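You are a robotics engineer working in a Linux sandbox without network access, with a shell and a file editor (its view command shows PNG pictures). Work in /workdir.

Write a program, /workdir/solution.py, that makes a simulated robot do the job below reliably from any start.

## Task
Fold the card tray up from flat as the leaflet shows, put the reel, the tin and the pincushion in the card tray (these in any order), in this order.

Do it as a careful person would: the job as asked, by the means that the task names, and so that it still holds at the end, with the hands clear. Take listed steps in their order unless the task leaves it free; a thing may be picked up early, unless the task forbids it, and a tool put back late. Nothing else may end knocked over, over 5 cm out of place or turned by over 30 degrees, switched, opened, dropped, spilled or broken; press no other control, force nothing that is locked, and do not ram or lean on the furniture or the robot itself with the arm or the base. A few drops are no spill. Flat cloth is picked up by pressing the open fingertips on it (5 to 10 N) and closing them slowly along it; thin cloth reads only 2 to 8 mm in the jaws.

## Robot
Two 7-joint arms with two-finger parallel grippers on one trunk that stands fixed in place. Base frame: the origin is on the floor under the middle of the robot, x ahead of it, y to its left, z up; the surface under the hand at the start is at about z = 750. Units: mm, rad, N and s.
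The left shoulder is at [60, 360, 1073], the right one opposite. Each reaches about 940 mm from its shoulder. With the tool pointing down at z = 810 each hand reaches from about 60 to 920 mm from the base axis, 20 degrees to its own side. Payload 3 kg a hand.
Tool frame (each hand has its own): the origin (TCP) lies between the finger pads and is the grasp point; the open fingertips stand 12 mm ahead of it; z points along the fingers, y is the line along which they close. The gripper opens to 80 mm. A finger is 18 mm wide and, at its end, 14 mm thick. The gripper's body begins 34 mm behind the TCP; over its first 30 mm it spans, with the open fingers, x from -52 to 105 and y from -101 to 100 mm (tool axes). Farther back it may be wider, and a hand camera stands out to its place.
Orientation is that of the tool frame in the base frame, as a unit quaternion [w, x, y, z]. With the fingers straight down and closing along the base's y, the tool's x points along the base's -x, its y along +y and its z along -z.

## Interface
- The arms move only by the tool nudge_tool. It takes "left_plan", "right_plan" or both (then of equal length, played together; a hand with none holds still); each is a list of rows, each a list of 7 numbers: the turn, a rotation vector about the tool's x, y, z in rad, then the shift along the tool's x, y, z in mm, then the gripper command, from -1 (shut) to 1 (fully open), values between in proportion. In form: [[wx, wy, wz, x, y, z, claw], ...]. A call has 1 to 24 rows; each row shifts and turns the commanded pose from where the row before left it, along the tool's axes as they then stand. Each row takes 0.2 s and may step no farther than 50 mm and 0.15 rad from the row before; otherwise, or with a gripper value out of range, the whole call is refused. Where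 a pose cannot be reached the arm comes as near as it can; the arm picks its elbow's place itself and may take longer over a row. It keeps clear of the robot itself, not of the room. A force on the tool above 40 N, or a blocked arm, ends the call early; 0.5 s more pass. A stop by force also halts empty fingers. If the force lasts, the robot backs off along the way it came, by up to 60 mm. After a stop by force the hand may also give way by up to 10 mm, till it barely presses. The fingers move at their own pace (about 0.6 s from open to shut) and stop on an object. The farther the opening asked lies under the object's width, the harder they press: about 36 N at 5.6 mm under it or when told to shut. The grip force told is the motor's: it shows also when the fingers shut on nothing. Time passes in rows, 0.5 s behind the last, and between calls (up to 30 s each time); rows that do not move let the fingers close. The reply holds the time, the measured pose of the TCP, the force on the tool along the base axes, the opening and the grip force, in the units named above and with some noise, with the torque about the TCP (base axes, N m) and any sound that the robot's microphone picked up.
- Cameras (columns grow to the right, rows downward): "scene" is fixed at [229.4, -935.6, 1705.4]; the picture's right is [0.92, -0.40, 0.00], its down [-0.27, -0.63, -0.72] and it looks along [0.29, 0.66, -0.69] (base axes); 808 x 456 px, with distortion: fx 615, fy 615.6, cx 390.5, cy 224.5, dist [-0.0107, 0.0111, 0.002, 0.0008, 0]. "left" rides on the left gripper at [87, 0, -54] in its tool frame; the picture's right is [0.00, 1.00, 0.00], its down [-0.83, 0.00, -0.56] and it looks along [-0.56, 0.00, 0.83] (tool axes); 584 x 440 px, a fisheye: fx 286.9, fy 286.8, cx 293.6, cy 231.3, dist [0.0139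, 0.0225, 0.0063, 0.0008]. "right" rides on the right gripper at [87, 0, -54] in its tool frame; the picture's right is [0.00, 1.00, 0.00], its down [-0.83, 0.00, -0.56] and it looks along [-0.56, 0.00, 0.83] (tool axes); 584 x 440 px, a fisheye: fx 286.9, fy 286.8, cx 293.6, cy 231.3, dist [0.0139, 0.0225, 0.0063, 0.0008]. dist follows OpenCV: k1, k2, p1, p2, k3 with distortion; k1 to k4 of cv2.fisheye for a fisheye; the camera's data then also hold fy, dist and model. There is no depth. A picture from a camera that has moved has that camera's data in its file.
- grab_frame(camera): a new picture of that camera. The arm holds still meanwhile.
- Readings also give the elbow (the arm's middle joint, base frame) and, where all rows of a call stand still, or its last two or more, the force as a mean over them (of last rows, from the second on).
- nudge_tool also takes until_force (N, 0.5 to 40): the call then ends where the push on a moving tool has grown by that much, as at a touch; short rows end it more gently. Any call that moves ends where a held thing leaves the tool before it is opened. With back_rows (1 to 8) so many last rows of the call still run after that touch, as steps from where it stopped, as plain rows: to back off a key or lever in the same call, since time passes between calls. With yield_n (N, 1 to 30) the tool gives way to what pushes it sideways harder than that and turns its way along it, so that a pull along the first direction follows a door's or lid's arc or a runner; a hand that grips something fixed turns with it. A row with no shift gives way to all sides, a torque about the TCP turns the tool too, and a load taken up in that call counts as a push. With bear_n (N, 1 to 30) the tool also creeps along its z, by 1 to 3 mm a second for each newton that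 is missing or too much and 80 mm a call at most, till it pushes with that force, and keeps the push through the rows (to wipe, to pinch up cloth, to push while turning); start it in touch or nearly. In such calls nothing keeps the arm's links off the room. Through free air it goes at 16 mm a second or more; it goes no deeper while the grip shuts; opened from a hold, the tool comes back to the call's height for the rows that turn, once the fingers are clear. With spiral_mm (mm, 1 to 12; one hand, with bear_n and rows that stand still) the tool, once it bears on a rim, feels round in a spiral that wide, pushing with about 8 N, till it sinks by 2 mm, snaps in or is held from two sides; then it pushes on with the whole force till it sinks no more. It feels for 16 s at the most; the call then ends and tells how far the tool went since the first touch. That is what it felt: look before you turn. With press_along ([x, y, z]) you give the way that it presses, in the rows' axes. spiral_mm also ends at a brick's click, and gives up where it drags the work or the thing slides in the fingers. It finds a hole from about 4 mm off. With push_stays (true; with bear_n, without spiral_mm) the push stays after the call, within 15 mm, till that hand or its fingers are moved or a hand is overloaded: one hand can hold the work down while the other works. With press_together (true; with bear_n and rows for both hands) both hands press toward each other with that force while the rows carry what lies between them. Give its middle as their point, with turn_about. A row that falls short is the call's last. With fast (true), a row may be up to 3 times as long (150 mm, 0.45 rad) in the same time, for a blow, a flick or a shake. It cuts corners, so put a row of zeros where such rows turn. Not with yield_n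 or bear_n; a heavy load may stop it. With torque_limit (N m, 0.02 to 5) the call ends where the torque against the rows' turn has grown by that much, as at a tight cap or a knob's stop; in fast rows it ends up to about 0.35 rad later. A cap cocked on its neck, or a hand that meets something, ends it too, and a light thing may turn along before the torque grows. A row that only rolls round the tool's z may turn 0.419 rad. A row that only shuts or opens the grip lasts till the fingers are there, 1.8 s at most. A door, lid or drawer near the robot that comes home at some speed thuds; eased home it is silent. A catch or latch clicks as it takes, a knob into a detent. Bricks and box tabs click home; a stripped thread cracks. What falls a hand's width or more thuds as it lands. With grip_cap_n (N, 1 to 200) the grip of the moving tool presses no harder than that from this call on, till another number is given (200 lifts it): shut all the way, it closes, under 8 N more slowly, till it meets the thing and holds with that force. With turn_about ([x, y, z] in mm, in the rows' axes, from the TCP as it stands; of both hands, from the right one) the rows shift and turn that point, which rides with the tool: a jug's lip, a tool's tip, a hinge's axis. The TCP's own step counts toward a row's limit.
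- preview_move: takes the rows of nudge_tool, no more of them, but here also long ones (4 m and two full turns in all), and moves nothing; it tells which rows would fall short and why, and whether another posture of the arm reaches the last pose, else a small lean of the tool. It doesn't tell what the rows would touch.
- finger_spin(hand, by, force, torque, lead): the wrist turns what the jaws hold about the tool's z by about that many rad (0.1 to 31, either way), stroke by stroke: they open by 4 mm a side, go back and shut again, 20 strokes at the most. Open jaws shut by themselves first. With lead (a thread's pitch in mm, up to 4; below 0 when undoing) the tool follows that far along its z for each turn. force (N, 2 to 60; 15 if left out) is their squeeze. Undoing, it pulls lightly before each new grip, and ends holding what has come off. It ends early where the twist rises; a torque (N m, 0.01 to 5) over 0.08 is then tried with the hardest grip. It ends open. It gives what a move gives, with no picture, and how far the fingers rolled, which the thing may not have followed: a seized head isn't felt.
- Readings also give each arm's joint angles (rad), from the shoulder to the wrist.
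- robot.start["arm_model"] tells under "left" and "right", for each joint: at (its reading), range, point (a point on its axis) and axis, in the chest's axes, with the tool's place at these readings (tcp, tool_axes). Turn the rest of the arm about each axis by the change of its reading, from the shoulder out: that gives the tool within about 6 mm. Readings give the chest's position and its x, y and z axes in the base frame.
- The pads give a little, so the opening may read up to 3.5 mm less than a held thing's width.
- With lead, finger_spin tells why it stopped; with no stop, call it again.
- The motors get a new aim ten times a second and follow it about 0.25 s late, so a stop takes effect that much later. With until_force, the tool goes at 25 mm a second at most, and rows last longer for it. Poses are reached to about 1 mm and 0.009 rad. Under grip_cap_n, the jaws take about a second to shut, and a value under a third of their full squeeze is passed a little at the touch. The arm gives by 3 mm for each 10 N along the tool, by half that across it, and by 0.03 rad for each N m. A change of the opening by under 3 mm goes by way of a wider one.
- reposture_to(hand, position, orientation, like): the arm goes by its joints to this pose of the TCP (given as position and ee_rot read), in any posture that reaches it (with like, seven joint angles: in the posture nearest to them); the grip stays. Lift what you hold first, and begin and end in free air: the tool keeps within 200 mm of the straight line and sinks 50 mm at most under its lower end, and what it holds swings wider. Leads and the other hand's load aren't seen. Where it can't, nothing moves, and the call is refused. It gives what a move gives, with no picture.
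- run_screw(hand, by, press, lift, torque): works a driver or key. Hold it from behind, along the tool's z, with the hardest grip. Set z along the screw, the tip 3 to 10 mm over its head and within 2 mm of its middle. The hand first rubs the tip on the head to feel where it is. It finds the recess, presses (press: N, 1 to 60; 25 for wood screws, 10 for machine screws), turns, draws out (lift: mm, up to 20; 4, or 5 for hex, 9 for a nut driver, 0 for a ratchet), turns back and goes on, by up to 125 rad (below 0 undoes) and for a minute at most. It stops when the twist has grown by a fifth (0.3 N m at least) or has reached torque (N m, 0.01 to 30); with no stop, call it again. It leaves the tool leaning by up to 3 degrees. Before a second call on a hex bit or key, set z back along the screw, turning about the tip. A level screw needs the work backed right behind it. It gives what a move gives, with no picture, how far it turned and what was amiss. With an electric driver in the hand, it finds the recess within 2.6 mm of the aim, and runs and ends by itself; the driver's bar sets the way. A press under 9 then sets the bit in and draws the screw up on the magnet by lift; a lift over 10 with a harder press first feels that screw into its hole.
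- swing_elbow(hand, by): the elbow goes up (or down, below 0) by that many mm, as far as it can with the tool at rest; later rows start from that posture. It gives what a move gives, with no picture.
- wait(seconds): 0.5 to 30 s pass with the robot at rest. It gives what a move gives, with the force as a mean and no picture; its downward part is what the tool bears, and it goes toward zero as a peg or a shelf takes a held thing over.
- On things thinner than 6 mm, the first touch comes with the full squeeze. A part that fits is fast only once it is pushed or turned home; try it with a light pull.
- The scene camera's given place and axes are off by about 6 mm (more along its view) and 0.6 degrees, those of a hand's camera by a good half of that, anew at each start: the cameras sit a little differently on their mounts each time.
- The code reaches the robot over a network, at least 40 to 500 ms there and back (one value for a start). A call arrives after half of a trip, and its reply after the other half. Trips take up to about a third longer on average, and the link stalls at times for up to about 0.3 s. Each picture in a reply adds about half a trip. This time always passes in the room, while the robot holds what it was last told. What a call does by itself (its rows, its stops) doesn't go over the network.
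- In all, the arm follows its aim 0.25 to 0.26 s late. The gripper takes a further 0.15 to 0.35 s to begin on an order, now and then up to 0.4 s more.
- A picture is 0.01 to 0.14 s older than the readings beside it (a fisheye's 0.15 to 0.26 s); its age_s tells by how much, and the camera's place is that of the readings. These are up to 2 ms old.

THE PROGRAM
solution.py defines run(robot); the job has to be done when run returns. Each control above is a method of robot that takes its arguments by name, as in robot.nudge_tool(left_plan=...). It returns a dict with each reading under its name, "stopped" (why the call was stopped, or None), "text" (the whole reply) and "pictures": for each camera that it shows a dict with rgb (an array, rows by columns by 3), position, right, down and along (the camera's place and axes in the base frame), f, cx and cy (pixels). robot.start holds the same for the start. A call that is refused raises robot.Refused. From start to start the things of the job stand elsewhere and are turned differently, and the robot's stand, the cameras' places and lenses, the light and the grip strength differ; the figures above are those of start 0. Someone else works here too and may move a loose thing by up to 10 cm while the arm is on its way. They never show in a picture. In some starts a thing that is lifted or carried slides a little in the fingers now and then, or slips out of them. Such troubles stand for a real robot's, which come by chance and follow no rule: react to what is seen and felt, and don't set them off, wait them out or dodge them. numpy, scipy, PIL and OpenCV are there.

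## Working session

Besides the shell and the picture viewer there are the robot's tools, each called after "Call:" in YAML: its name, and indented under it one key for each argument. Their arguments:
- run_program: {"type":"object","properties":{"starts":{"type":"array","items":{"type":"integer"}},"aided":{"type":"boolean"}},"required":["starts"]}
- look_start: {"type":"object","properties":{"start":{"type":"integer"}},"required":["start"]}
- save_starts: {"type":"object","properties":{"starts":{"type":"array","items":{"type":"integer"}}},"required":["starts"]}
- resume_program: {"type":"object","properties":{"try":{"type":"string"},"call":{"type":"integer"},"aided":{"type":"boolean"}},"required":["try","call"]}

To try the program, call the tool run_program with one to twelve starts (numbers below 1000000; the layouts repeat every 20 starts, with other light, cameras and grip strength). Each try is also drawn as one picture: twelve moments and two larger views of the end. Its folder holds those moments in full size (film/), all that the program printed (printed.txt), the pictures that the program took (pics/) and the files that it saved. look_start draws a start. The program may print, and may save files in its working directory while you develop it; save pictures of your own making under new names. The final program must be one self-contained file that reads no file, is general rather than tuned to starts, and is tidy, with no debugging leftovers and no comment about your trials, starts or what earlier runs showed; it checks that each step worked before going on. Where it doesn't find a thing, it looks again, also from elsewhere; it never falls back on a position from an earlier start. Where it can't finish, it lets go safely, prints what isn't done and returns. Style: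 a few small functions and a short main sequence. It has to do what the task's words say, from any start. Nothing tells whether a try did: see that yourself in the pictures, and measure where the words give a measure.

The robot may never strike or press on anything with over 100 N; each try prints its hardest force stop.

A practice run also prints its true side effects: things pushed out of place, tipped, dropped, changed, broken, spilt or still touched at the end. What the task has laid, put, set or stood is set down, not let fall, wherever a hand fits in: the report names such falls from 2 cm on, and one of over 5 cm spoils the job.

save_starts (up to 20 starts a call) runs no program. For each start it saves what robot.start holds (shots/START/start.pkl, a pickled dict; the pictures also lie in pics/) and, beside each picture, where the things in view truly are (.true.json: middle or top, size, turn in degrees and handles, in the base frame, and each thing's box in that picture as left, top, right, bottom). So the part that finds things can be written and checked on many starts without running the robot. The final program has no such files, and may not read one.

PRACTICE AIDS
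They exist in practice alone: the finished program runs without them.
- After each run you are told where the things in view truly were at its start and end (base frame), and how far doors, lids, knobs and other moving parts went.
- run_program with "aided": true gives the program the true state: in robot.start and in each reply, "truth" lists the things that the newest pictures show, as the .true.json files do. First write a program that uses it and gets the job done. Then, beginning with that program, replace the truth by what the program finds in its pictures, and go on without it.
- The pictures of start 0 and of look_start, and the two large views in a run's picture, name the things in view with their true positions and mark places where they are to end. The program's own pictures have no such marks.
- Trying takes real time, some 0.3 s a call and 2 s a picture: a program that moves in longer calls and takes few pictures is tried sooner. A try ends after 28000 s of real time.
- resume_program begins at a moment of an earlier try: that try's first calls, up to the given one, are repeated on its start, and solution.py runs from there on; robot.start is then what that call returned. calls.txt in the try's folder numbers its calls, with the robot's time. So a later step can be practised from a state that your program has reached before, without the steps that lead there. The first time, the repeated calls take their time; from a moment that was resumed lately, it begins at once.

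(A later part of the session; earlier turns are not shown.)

View /workdir/pics/sheet1.png

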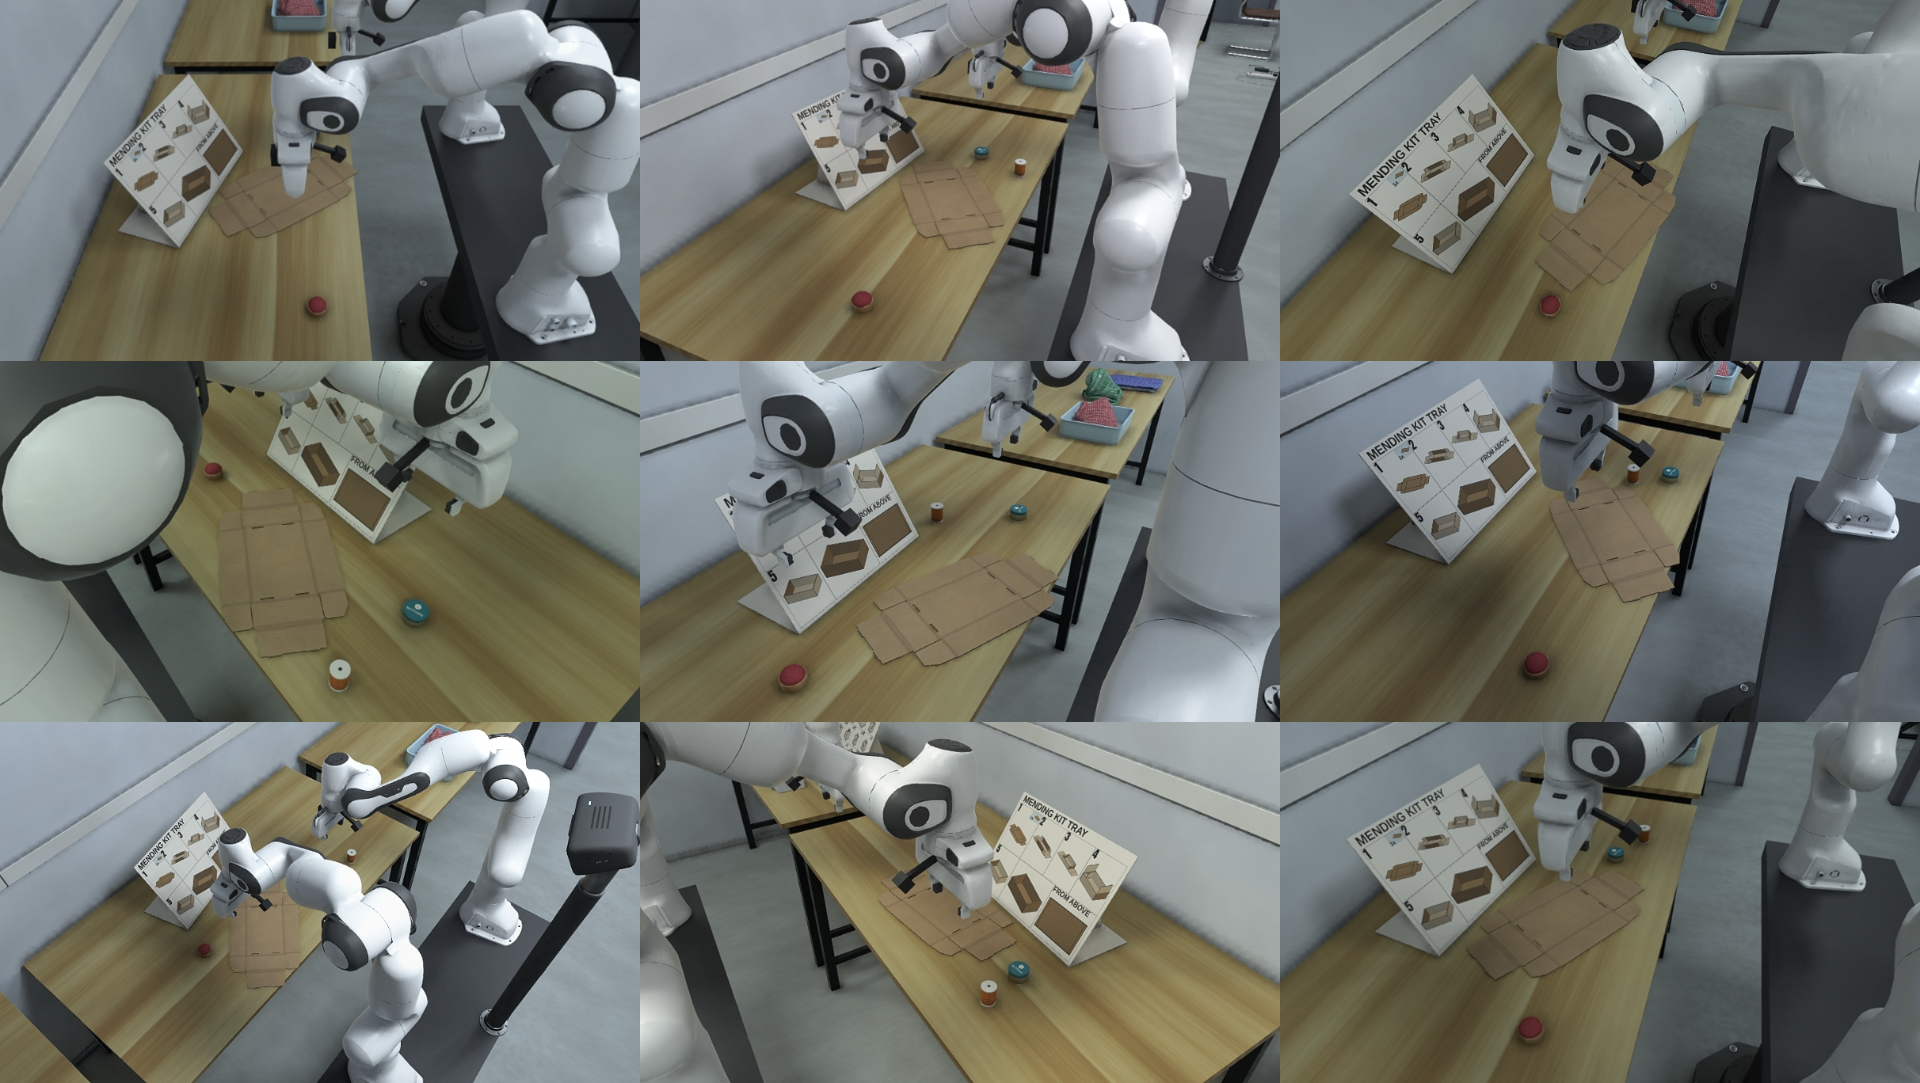

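```bash
mkdir -p /workdir/dev; cd /workdir; cat > dev/cam.py <<'E'
import numpy as np, cv2, json, pickle
def project(pic, P):
    P=np.asarray(P,float); d=P-np.asarray(pic['position'])
    x=d@np.asarray(pic['right']); y=d@np.asarray(pic['down']); z=d@np.asarray(pic['along'])
    k=np.asarray(pic['dist'])
    if pic['model']=='fisheye':
        r=np.hypot(x,y)+1e-9; t=np.arctan2(r,z); t2=t*t
        s=t*(1+t2*(k[0]+t2*(k[1]+t2*(k[2]+t2*k[3]))))/r
        u,v=x*s,y*s
    else:
        z=np.maximum(z,1e-3);a,b=x/z,y/z; r2=a*a+b*b
        g=1+r2*(k[0]+r2*(k[1]+r2*k[4]))
        u=a*g+2*k[2]*a*b+k[3]*(r2+2*a*a); v=b*g+k[2]*(r2+2*b*b)+2*k[3]*a*b
    return np.stack([pic['f']*u+pic['cx'],pic['fy']*v+pic['cy']],-1)
def rectify(pic,c,yaw,z,hx,hy,res):
    xs=np.arange(-hx,hx,res); ys=np.arange(hy,-hy,-res)
    X,Y=np.meshgrid(xs,ys); ca,sa=np.cos(yaw),np.sin(yaw)
    P=np.stack([c[0]+ca*X-sa*Y,c[1]+sa*X+ca*Y,np.full_like(X,z)],-1)
    uv=project(pic,P).astype(np.float32)
    return cv2.remap(pic['rgb'],uv[...,0],uv[...,1],cv2.INTER_CUBIC)
def truth(i):
    T={}
    for c in ['scene','left','right']:
        for t in json.load(open(f'/workdir/shots/{i}/pics/000_{c}.true.json'))['things']: T[t['name']]=t
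    return T
def start(i): return pickle.load(open(f'/workdir/shots/{i}/start.pkl','rb'))
def loadpic(p):
    d=json.load(open(p.replace('.png','.json'))); d['rgb']=cv2.imread(p)[...,::-1].copy(); return d
E
python3 -c "
import sys; sys.path.insert(0,'dev')
from cam import *
out=[]
for i,c in [(2,'scene'),(15,'left')]:
    T=truth(i);s=start(i);b=T['card tray']
    im=rectify(s['pictures'][c],b['centre'],np.radians(b['yaw']),753,260,150,1/3)
    out.append(im)
cv2.imwrite('pics/rect.png',np.vstack(out)[...,::-1])
for i in range(20):
    T=truth(i)
    if 'leaflet' in T: print(i,T['leaflet'],T['card tray']['centre'])
"

```

```text
6 {'name': 'leaflet', 'centre': [869.0, -8.0, 883.0], 'size': [420.0, 193.0, 265.0], 'yaw': -96.0, 'tilt': 0, 'foot_top_z': [750.0, 1015.0], 'box': [371, 273, 583, 420]} [565.0, -183.0, 751.0]
12 {'name': 'leaflet', 'centre': [755.0, 85.0, 883.0], 'size': [420.0, 193.0, 265.0], 'yaw': -90.0, 'tilt': 0, 'foot_top_z': [750.0, 1015.0], 'box': [373, 188, 642, 424]} [468.0, -33.0, 751.0]
13 {'name': 'leaflet', 'centre': [771.0, 93.0, 883.0], 'size': [420.0, 193.0, 265.0], 'yaw': -91.0, 'tilt': 0, 'foot_top_z': [750.0, 1015.0], 'box': [330, 253, 595, 439]} [444.0, 48.0, 751.0]
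18 {'name': 'leaflet', 'centre': [900.0, -22.0, 883.0], 'size': [420.0, 193.0, 265.0], 'yaw': -109.0, 'tilt': 0, 'foot_top_z': [750.0, 1015.0], 'box': [271, 197, 537, 416]} [458.0, 69.0, 751.0]
19 {'name': 'leaflet', 'centre': [748.0, 42.0, 883.0], 'size': [420.0, 193.0, 265.0], 'yaw': -92.0, 'tilt': 0, 'foot_top_z': [750.0, 1015.0], 'box': [353, 204, 642, 468]} [469.0, 57.0, 751.0]
```

View /workdir/pics/rect.png

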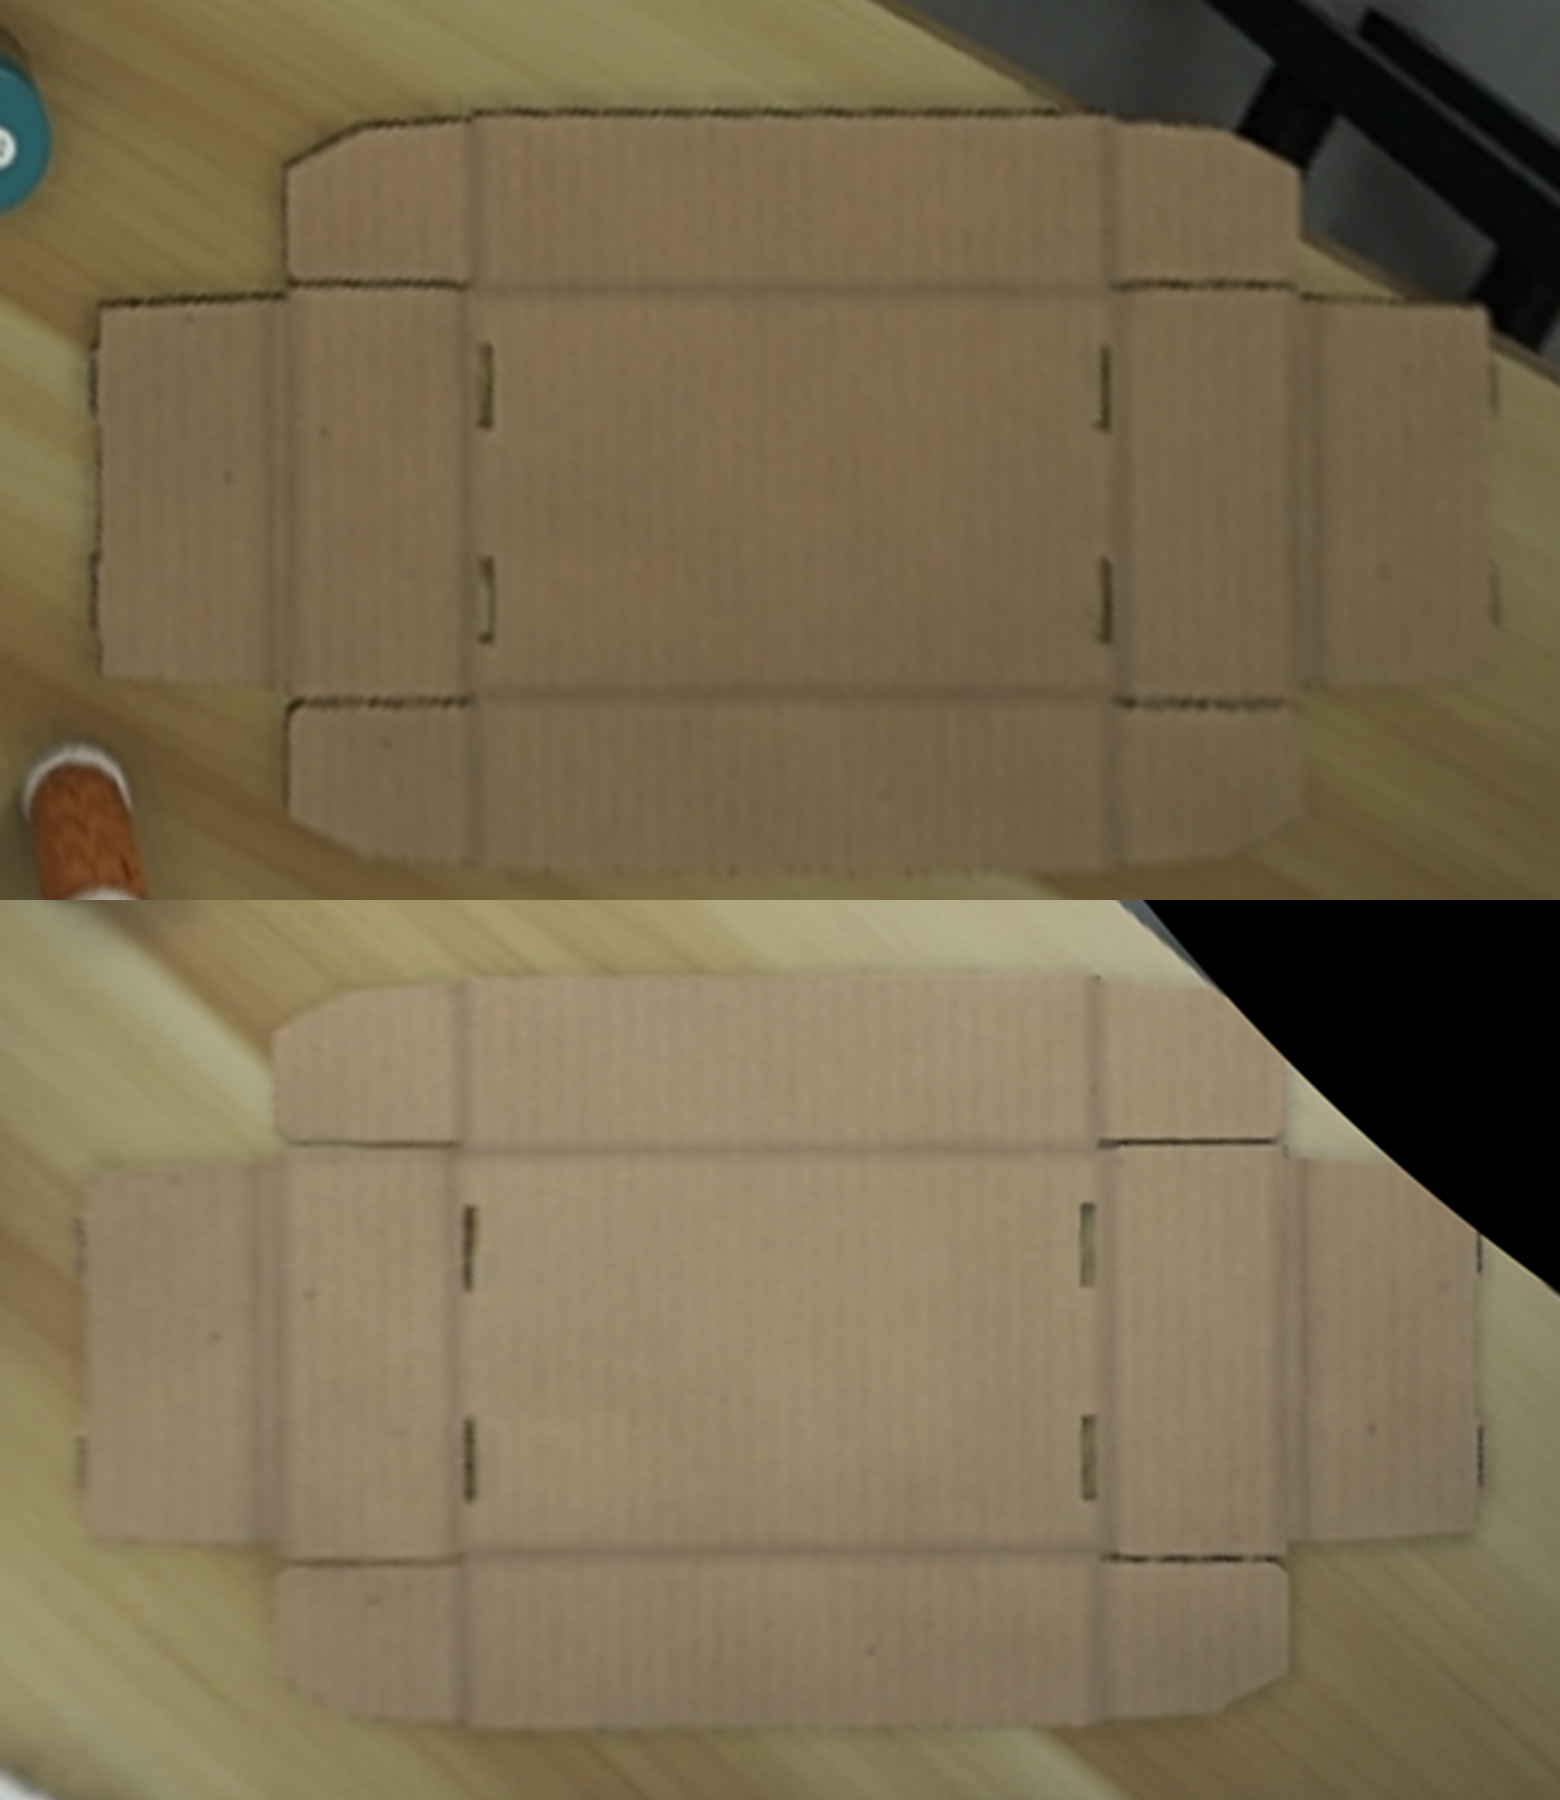

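```bash
cd /workdir; cat > dev/lib.py <<'E'
import numpy as np, cv2
from scipy.spatial.transform import Rotation as Rot
np.set_printoptions(precision=1,suppress=True,linewidth=160)
SIDES=('left','right')
def quat2R(q): return Rot.from_quat([q[1],q[2],q[3],q[0]]).as_matrix()
def R2quat(R):
    q=Rot.from_matrix(R).as_quat(); return [float(q[3]),float(q[0]),float(q[1]),float(q[2])]
def rot(axis,deg): 
    a=np.asarray(axis,float); return Rot.from_rotvec(a/np.linalg.norm(a)*np.radians(deg)).as_matrix()
DOWN=np.diag([-1.,1,-1])
def down(deg): return rot([0,0,1],deg)@DOWN
class Bot:
    def __init__(s,robot):
        s.r=robot; s.last=robot.start; s.p={}; s.R={}; s.claw={}; s.T={}
        for h in SIDES:
            s.sync(h); s.claw[h]=float(np.clip(s.last[h+'_grip_width']/40-1,-1,1))
        s.take(robot.start)
    def sync(s,h):
        s.p[h]=np.array(s.last[h+'_position'],float); s.R[h]=quat2R(s.last[h+'_ee_rot'])
    def take(s,rep):
        if 'left_position' in rep: s.last=rep
        t=rep.get('truth')
        if t:
            if isinstance(t,dict): t=t.get('things',t)
            for x in t: s.T[x['name']]=x
        return rep
    def rows(s,h,way,step,turn):
        p,R,c=s.p[h],s.R[h],s.claw[h]; segs=[]
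        for w in way:
            q=p if w[0] is None else np.asarray(w[0],float); Q=R if w[1] is None else w[1]
            d=c if len(w)<3 or w[2] is None else w[2]/40-1
            rv=Rot.from_matrix(R.T@Q).as_rotvec()
            n=max(1,int(np.ceil(max(np.linalg.norm(q-p)/step,np.linalg.norm(rv)/turn)-1e-6)))
            segs.append((p,R,c,q,rv,d,n)); p,R,c=q,Q,d
        return segs
    def move(s,left=None,right=None,step=35,turn=0.14,**kw):
        ways={h:w for h,w in (('left',left),('right',right)) if w}
        segs={h:s.rows(h,w,step,turn) for h,w in ways.items()}
        m=max(len(v) for v in segs.values()); poses={h:[] for h in ways}
        for i in range(m):
            n=max(v[i][6] for v in segs.values() if i<len(v))
            for h,v in segs.items():
                if i>=len(v): poses[h]+= [poses[h][-1]]*n; continue
                p,R,c,q,rv,d,_=v[i]
                poses[h]+=[(p+(q-p)*k/n,R@Rot.from_rotvec(rv*k/n).as_matrix(),c+(d-c)*k/n) for k in range(1,n+1)]
        N=len(next(iter(poses.values())))
        for a in range(0,N,24):
            plans={}
            for h in poses:
                rows=[]
                for q,Q,d in poses[h][a:a+24]:
                    rows.append([float(x) for x in [*Rot.from_matrix(s.R[h].T@Q).as_rotvec(),*(s.R[h].T@(q-s.p[h])),np.clip(d,-1,1)]])
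                    s.p[h],s.R[h],s.claw[h]=q,Q,d
                plans[h+'_plan']=rows
            rep=s.take(s.r.nudge_tool(**plans,**kw))
            if rep['stopped']:
                print('  stopped:',rep['stopped'])
                for h in poses: s.sync(h)
                return rep
        return rep
    def pos(s,h): return np.array(s.last[h+'_position'])
    def force(s,h): return np.array(s.last[h+'_contact_force'])
    def say(s,tag=''):
        print(tag,' | '.join(f"{h[0]} p{s.pos(h)} e{s.pos(h)-s.p[h]} r{np.degrees(Rot.from_matrix(s.R[h].T@quat2R(s.last[h+'_ee_rot'])).magnitude()):.1f} F{s.force(h)} w{s.last[h+'_grip_width']}" for h in SIDES))
    def look(s,c): return s.take(s.r.grab_frame(camera=c))['pictures'][c]
    def angles(s,*cams):
        for n in list(s.T):
            if 'now' in s.T[n]: s.T[n]['old']=True
        for c in cams: s.look(c)
        b=s.T['card tray']
        print('   tray',b['centre'],b['yaw'],b['tilt'],{n[10:]:t['now'] for n,t in sorted(s.T.items()) if 'now' in t and not t.get('old')})
class Frame:
    """u along the long axis towards the robot's left, v = towards the robot side (z up right-handed)"""
    def __init__(s,c,yaw,z=750.):
        yaw=yaw%180; s.yaw=yaw; s.c=np.array([c[0],c[1],z]); s.R=rot([0,0,1],yaw)
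        s.u,s.v=s.R[:,0],s.R[:,1]
    def __call__(s,u,v,z): return s.c+s.R@np.array([u,v,z],float)
    def loc(s,p): return s.R.T@(np.asarray(p)-s.c)
    def down(s,deg=0): return down(s.yaw-90+deg)
E
cat > dev/mk.sh <<'E'
#!/bin/bash
cat /workdir/dev/lib.py "$@" > /workdir/solution.py
E
chmod +x dev/mk.sh
cat > dev/e1.py <<'E'
def run(robot):
    b=Bot(robot)
    print(robot.start.keys()); 
    t=b.T['card tray']; F=Frame(t['centre'],t['yaw'])
    r=b.move(left=[(F(230,0,200),F.down(-90),0)],right=[(F(-60,40,230),F.down(0),80)])
    print(r['text']); print(r.keys(), r['pictures'].keys())
    b.say('a'); b.angles('right','left','scene')
    # leaflet view
    b.move(right=[(np.array([620,-120,950.]),rot([0,1,0],-25)@DOWN)]); b.say('leaf'); b.look('right')
    b.move(right=[(F(-70,150,100),F.down(90),0)],left=[(F(90,0,60),F.down(-90),0)]); b.say('b')
    b.look('scene')
    r=b.move(left=[(F(90,0,5),None)],step=10,until_force=3); print(r['text']); b.say('touch card')
    r=b.move(left=[(None,None)]*3); b.say('still')
    r=b.move(left=[(b.p['left']-[0,0,3],None)]); b.say('press3')
    r=b.move(left=[(None,None)]*3); b.say('still')
    r=b.move(left=[(None,None)]*3); b.say('still')
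    b.move(right=[(F(-70,150,25),None)])
    r=b.move(right=[(F(-70,150,5),None)],step=2,until_force=2); b.say('touch table')
    r=b.move(right=[(None,None)]*3); b.say('still')
    b.look('scene');b.look('left');b.look('right')
E
dev/mk.sh dev/e1.py
```

```text
(no output)
```

Call:
run_program:
  starts: [0]
  aided: true

```text
start 0: the program ran to its end; ended at 22 s after 19 calls; force stops 0; side effects: kit tray is still touched; picture: runs/002_start0/film.png
truly, at the start (base frame, mm): card tray middle [562.0, -28.0, 751.0], turned 78.0 degrees; reel middle [585.0, -404.0, 774.0], turned -109.0 degrees; card tray inside top [558.0, -28.0, 753.0], turned 78.0 degrees; tin middle [502.0, -370.0, 764.0], turned 116.0 degrees; pincushion middle [598.0, 286.0, 767.0], turned 129.0 degrees; card tray left inner wall middle [521.0, -226.0, 751.0], turned to 0.0 degrees (shut 90.0, open 0.0); card tray right wall top middle [597.0, 138.0, 751.0], turned to 0.0 degrees (shut 90.0, open 0.0); card tray right inner wall middle [603.0, 169.0, 751.0], turned to 0.0 degrees (shut 90.0, open 0.0); card tray right outer wall middle [590.0, 106.0, 751.0], turned to 0.0 degrees (shut 90.0, open 0.0); card tray right back ear middle [497.0, 123.0, 751.0], turned to 0.0 degrees (shut 90.0, open 0.0); card tray left wall top middle [528.0, -195.0, 751.0], turned to 0.0 degrees (shut 90.0, open 0.0); card tray left outer wall middle [534.0, -163.0, 751.0], turned to 0.0 degrees (shut 90.0, open 0.0); card tray left front ear middle [627.0, -179.0, 751.0], turned to 0.0 degrees (shut 90.0, open 0.0); card tray right front ear middle [682.0, 84.0, 751.0], turned to 0.0 degrees (shut 90.0, open 0.0); card tray left back ear middle [443.0, -141.0, 751.0],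 turned to 0.0 degrees (shut 90.0, open 0.0); card tray back wall middle [468.0, -9.0, 751.0], turned to 0.0 degrees (shut 90.0, open 0.0)
truly, at the end (base frame, mm): card tray middle [562.0, -28.0, 751.0], turned 78.0 degrees; reel middle [585.0, -404.0, 774.0], turned -109.0 degrees; card tray inside top [558.0, -27.0, 753.0], turned 78.0 degrees; tin middle [502.0, -370.0, 764.0], turned 116.0 degrees; pincushion middle [598.0, 286.0, 767.0], turned 129.0 degrees; card tray right outer wall middle [590.0, 106.0, 752.0], turned to 0.0 degrees (shut 90.0, open 0.0); card tray right wall top middle [597.0, 138.0, 752.0], turned to -0.0 degrees (shut 90.0, open 0.0); card tray left back ear middle [443.0, -141.0, 752.0], turned to -0.0 degrees (shut 90.0, open 0.0); card tray back wall middle [469.0, -9.0, 752.0], turned to 0.0 degrees (shut 90.0, open 0.0); card tray right front ear middle [682.0, 85.0, 752.0], turned to 0.0 degrees (shut 90.0, open 0.0); card tray right back ear middle [497.0, 123.0, 752.0], turned to 0.0 degrees (shut 90.0, open 0.0); card tray right inner wall middle [603.0, 169.0, 752.0], turned to -0.0 degrees (shut 90.0, open 0.0); card tray front wall middle [656.0, -48.0, 752.0], turned to 0.0 degrees (shut 90.0, open 0.0); card tray left outer wall middle [535.0, -163.0, 752.0], turned to 0.0 degrees (shut 90.0, open 0.0); card tray left wall top middle [528.0, -195.0, 752.0], turned to -0.0 degrees (shut 90.0, open 0.0); card tray left inner wall middle [522.0, -226.0, 752.0], turned to -0.0 degrees (shut 90.0, open 0.0)
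truly, parts that move: card tray left inner wall turns from 90 (shut) to 0 (open) degrees: 0 at the start, 0 to 0 on the way, -0 at the end; card tray right wall top turns from 90 (shut) to 0 (open) degrees: 0 at the start, 0 to 0 on the way, -0 at the end; card tray right inner wall turns from 90 (shut) to 0 (open) degrees: 0 at the start, 0 to 0 on the way, -0 at the end; card tray right outer wall turns from 90 (shut) to 0 (open) degrees: 0 at the start, 0 to 0 on the way, 0 at the end; card tray right back ear turns from 90 (shut) to 0 (open) degrees: 0 at the start, 0 to 0 on the way, 0 at the end; card tray left wall top turns from 90 (shut) to 0 (open) degrees: 0 at the start, 0 to 0 on the way, -0 at the end; card tray left outer wall turns from 90 (shut) to 0 (open) degrees: 0 at the start, 0 to 0 on the way, 0 at the end; card tray left front ear turns from 90 (shut) to 0 (open) degrees: 0 at the start, 0 to 0 on the way, 0 at the end
.0 | r p[ 620.5 -121.   948.9] e[ 0.5 -1.  -1.1] r0.2 F[-1.2  0.8  0.1] w79.7
b l p[581.7  60.6 810.1] e[1.  0.6 0.1] r0.3 F[0.5 0.7 0.5] w0.0 | r p[399.9 -64.4 849.4] e[-0.8  0.9 -0.6] r0.1 F[0.9 1.  0.3] w0.1
  stopped: stopped in row 6 (left hand): the force on the tool changed by as much as was asked; the commanded pose now lies on the row's line, as far along as the tool got
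clock: 12.2
left_position: [581.2, 59.5, 765.2]
left_ee_rot: [-0.001, 0.778, 0.629, 0.0]
left_contact_force: [-0.1, -0.1, 0.1]
left_torque: [-0.01, 0.03, -0.02]
left_grip_width: 0.0
left_finger_force: 27.4
left_joint angles: [0.374, 0.668, 0.141, 1.983, -0.185, 0.503, -1.134]
left_elbow: [299.4, 254.6, 1268.6]
right_position: [400.5, -64.6, 849.6]
right_ee_rot: [0.0, -0.629, 0.778, -0.001]
right_contact_force: [-0.2, -0.2, 0.0]
right_torque: [0.03, -0.03, -0.03]
right_grip_width: 0.1
right_finger_force: 26.8
right_joint angles: [0.089, 0.187, 0.586, 2.56, -0.25, 0.436, -0.464]
right_elbow: [185.3, -302.4, 1371.8]
left joints allow a turn about the tool's z of: [2.967, -2.094]
chest position: [-0.1, 0.1, 1073.0]
chest axes: [[1.0, 0.0, 0.0], [0.0, 1.0, 0.0], [0.0, 0.0, 1.0]]
stopped in row 6 (left hand): the force on the tool changed by as much as was asked; the commanded pose now lies on the row's line, as far along as the tool got
touch card l p[581.2  59.5 765.2] e[0. 0. 0.] r0.0 F[-0.1 -0.1  0.1] w0.0 | r p[400.5 -64.6 849.6] e[-0.2  0.7 -0.4] r0.1 F[-0.2 -0.2  0. ] w0.1
still l p[581.2  59.5 765.2] e[0. 0. 0.] r0.0 F[-1.   0.   0.3] w0.0 | r p[400.5 -64.6 849.6] e[-0.2  0.7 -0.4] r0.1 F[-0.1  0.2 -0.1] w0.1
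press3 l p[581.2  59.6 765.1] e[0.  0.1 2.9] r0.3 F[-0.5 -0.8  5.5] w0.0 | r p[400.4 -64.6 849.6] e[-0.3  0.7 -0.4] r0.1 F[ 0.   0.  -0.4] w0.1
still l p[581.3  59.6 765.1] e[0.1 0.1 2.9] r0.3 F[-1.5 -1.6  5.3] w0.0 | r p[400.4 -64.7 849.6] e[-0.3  0.6 -0.4] r0.1 F[-0.2 -0.3 -0.2] w0.1
still l p[581.3  59.6 765.1] e[0.1 0.1 2.9] r0.3 F[-2.1 -1.1  5.2] w0.0 | r p[400.4 -64.6 849.6] e[-0.3  0.7 -0.4] r0.1 F[ 0.1 -0.1  0.9] w0.1
  stopped: stopped in row 8 (right hand): the force on the tool changed by as much as was asked; the commanded pose now lies on the row's line, as far along as the tool got
touch table l p[581.2  59.9 765.2] e[0.  0.4 3. ] r0.0 F[-0.4 -0.4  0.5] w0.0 | r p[401.2 -65.  762.6] e[0. 0. 0.] r0.0 F[ 0.5 -0.6  0.4] w0.1
still l p[581.2  59.8 765.2] e[0.  0.3 3. ] r0.0 F[-0.2  0.3 -0.5] w0.0 | r p[401.2 -64.9 762.6] e[0.  0.1 0. ] r0.1 F[-0.3  0.4  0.7] w0.1
```

```bash
cd /workdir/runs/002_start0; ls . pics film; cat calls.txt | cut -c1-200; head -c 3500 printed.txt
```

```text
.:
calls.txt
film
film.png
pics
printed.txt
solution.py

film:
00_0s.png
01_4s.png
02_4s.png
03_9s.png
04_9s.png
05_14s.png
06_14s.png
07_20s.png
08_20s.png
09_22s.png
10_22s.png
11_22s.png

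pics:
000_left.json
000_left.png
000_right.json
000_right.png
000_scene.json
000_scene.png
002_right.json
002_right.png
003_left.json
003_left.png
004_scene.json
004_scene.png
006_right.json
006_right.png
008_scene.json
008_scene.png
019_scene.json
019_scene.png
020_left.json
020_left.png
021_right.json
021_right.png
1 3.6 s nudge_tool
2 3.8 s grab_frame
3 4.0 s grab_frame
4 4.3 s grab_frame
5 5.9 s nudge_tool
6 6.1 s grab_frame
7 9.0 s nudge_tool
8 9.2 s grab_frame
9 12.2 s nudge_tool
10 13.4 s nudge_tool
11 14.3 s nudge_tool
12 15.5 s nudge_tool
13 16.8 s nudge_tool
14 18.1 s nudge_tool
15 20.3 s nudge_tool
16 21.6 s nudge_tool
17 21.7 s grab_frame
18 21.9 s grab_frame
19 22.1 s grab_frame
dict_keys(['stopped', 'text', 'clock', 'left_position', 'left_ee_rot', 'left_contact_force', 'left_torque', 'left_grip_width', 'left_finger_force', 'left_joint angles', 'left_elbow', 'right_position', 'right_ee_rot', 'right_contact_force', 'right_torque', 'right_grip_width', 'right_finger_force', 'right_joint angles', 'right_elbow', 'chest position', 'chest axes', 'truth', 'pictures', 'arm_model'])
clock: 3.6
left_position: [610.2, 195.7, 948.6]
left_ee_rot: [-0.001, 0.778, 0.628, 0.0]
left_contact_force: [-1.0, -0.3, 0.8]
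left_torque: [-0.02, -0.02, 0.02]
left_grip_width: 0.0
left_finger_force: 27.8
left_joint angles: [0.154, 0.232, 0.14, 2.105, -0.047, 0.808, -1.461]
left_elbow: [209.1, 324.2, 1361.8]
right_position: [510.5, -78.0, 979.0]
right_ee_rot: [-0.001, 0.102, 0.995, -0.002]
right_contact_force: [0.3, -0.1, 1.0]
right_torque: [0.04, 0.0, -0.01]
right_grip_width: 79.7
right_finger_force: 0.1
right_joint angles: [0.264, 0.072, 0.297, 2.238, -0.03, 0.84, 0.785]
right_elbow: [148.5, -310.5, 1381.7]
left joints allow a turn about the tool's z of: [2.269, -3.665]
right joints allow a turn about the tool's z of: [1.222, -4.363]
chest position: [-0.2, 0.1, 1073.0]
chest axes: [[1.0, 0.0001, 0.0001], [-0.0001, 1.0, 0.0], [-0.0001, 0.0, 1.0]]
dict_keys(['stopped', 'text', 'clock', 'left_position', 'left_ee_rot', 'left_contact_force', 'left_torque', 'left_grip_width', 'left_finger_force', 'left_joint angles', 'left_elbow', 'right_position', 'right_ee_rot', 'right_contact_force', 'right_torque', 'right_grip_width', 'right_finger_force', 'right_joint angles', 'right_elbow', "left joints allow a turn about the tool's z of", "right joints allow a turn about the tool's z of", 'chest position', 'chest axes', 'truth', 'pictures']) dict_keys([])
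a l p[610.2 195.7 948.6] e[ 0.4 -1.3 -1.4] r0.2 F[-1.  -0.3  0.8] w0.0 | r p[510.5 -78.  979. ] e[ 0.1  0.4 -1. ] r0.4 F[ 0.3 -0.1  1. ] w79.7
   tray [562.0, -28.0, 751.0] 78.0 0 {'back wall': 0.0, 'front wall': 0.0, 'left back ear': 0.0, 'left inner wall': 0.0, 'left outer wall': 0.0, 'left wall top': 0.0, 'right back ear': 0.0, 'right front ear': 0.0, 'right inner wall': 0.0, 'right outer wall': 0.0, 'right wall top': 0.0}
leaf l p[610.1 195.7 948.8] e[ 0.3 -1.3 -1.2] r0.2 F[-0.5  1.1 -0.2] w0.0 | r p[ 620.5 -121.   948.9] e[ 0.5 -1.  -1.1] r0.2 F[-1.2  0.8  0.1] w79.7
b l p[581.7  60.6 810.1] e[1.  0.6 0.1] r0.3 F[0.5 0.7 0.5] w0.0 | r p[399.9 -64.4 849.4] e[-0.8  0.9 -0.6] r0.1 F[0.9 1.  0.3] w0.1
  stopped: stopped in row 6 (left hand): the force on the tool changed by as much as was asked; the commanded pose now lies on the row's line, as far along as the tool got
clock: 12.2
left_position: [581.2, 59.5, 765.2]
left_ee_rot: [-0.001, 0.778, 0.629, 0.0]
left_contact_force: [-0.1, -0.1, 0.1]
left_torque: [-0.01, 0.03, -0.02]
left_grip_width: 0.0
left_finger_force: 27.4
left_joint angles: [0.374, 0.668, 0.141, 1.983, -0.185, 0.503, -1.134]
left_elbow: [299.4, 254.6, 1268.6]
right_position: [400.5, -64.6, 849.6]
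right_ee_rot: [0.0, -0.629, 0.778, -0.001]
right_contact_force: [-0.2, -0.2, 0.0]
right_torque: [0.03, -0.03, -0.03]
right_grip_width: 0.1
right_finger_force: 26.8
right_joint angles: [0.089, 0.187, 0.586, 2.56, -0.25, 0.436, -0.464]
right_elbow: [185.3, -302.4, 1371.8]
left joints allow a turn about the tool's z of: [2.967, -2.094]
chest position: [-0.1, 0.1, 1073.0]
chest axes: [[1.0, 0.0, 0.0], [0.0, 1.0, 0.0], [0.0, 0.0, 1.0]]
stopped in row 6 (left hand): the force on the tool changed by a
```

View /workdir/runs/002_start0/film.png

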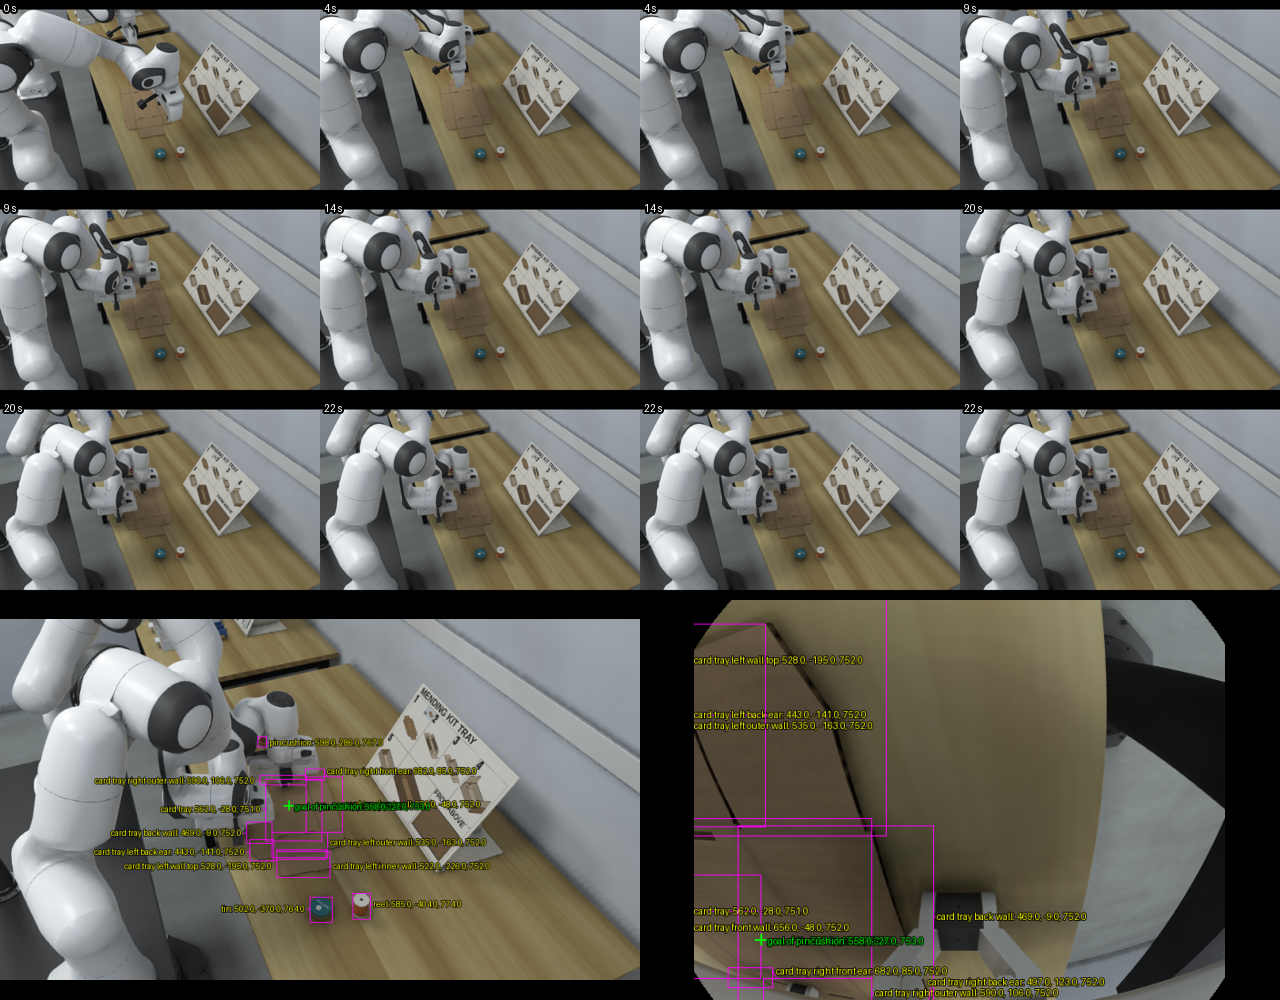

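```bash
cd /workdir; python3 -c "
import cv2,numpy as np
d='runs/002_start0/pics/'
f=lambda n:cv2.resize(cv2.imread(d+n+'.png'),None,fx=1.6,fy=1.6,interpolation=cv2.INTER_CUBIC)
cv2.imwrite('pics/v.png',np.vstack([np.hstack([f('002_right'),f('006_right')[::-1,::-1]]),np.hstack([f('020_left'),f('021_right')])]))
"
```

```text
(no output)
```

View /workdir/pics/v.png

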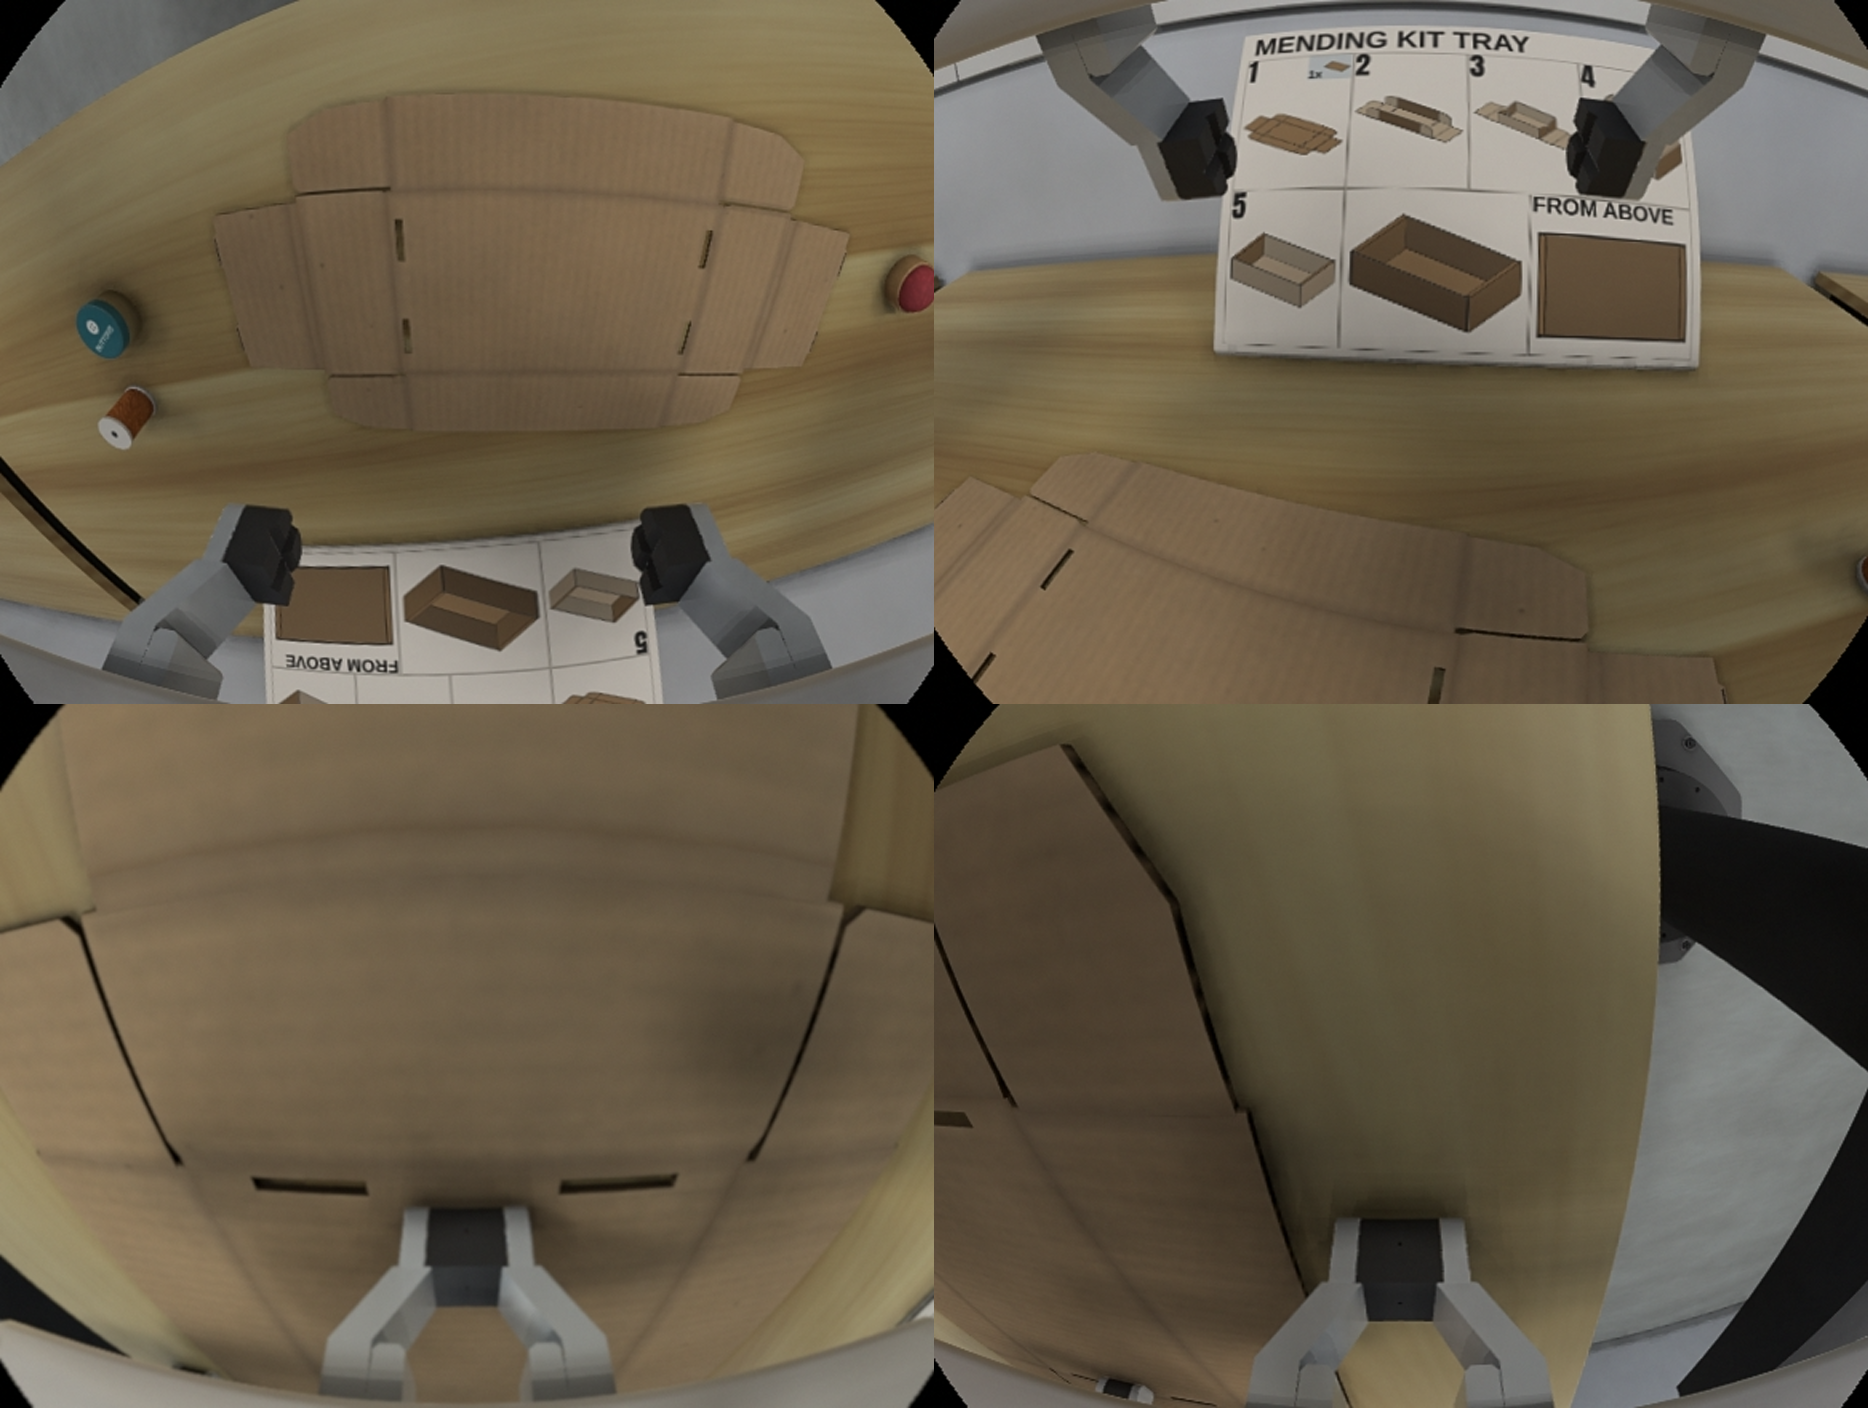

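```bash
cd /workdir; cat > dev/e2.py <<'E'
def run(robot):
    b=Bot(robot)
    t=b.T['card tray']; F=Frame(t['centre'],t['yaw'])
    H=[(None,None)]
    b.move(left=[(F(95,-30,200),F.down(-90),0),(F(95,-30,25),None)],right=[(F(-60,150,200),F.down(90),0),(F(-60,150,25),None)])
    b.move(right=[(F(-60,150,5),None)],step=3,until_force=2); b.say('touch table')
    z0=b.pos('right')[2]-750
    b.move(left=[(F(95,-30,8),None)],right=[(F(-60,150,z0+0.3),None)],step=5); b.say('hold')
    b.move(left=H,right=[(F(-60,130,z0+0.3),None)],step=1,until_force=3); b.say('touch edge')
    v0=F.loc(b.pos('right'))[1]; print('edge at',v0)
    r=57.5; 
    def arc(a,d=1.0): 
        return F(-60,v0-d-r*(1-np.cos(np.radians(a))),z0+0.3+r*np.sin(np.radians(a)))
    b.move(left=H,right=[(arc(0),None),(None,None),(None,None)]); b.say('press')
    for a0,a1 in [(0,10),(10,25),(25,45),(45,60)]:
        b.move(left=H,right=[(arc(a),None) for a in np.linspace(a0,a1,5)[1:]]+H*2); b.say(f'arc{a1}'); b.angles('right')
    for v,z in [(95,45),(82,35)]:
        b.move(left=H,right=[(F(-60,v,z+12),None)]+H*2,step=4); b.say(f'push{v}'); b.angles('right')
    b.move(left=H,right=[(F(-60,140,47),None)]+H*2,step=10); b.say('back'); b.angles('right','scene')
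    for v in (65,50,35):
        b.move(left=H,right=[(F(-60,v,40),None)]+H*2,step=8); b.say(f'push{v}'); b.angles('right')
        b.move(left=H,right=[(F(-60,140,40),None)]+H*2,step=10); b.say('back'); b.angles('right')
    for i in range(3):
        robot.wait(seconds=10); b.angles('right')
E
dev/mk.sh dev/e2.py
```

```text
(no output)
```

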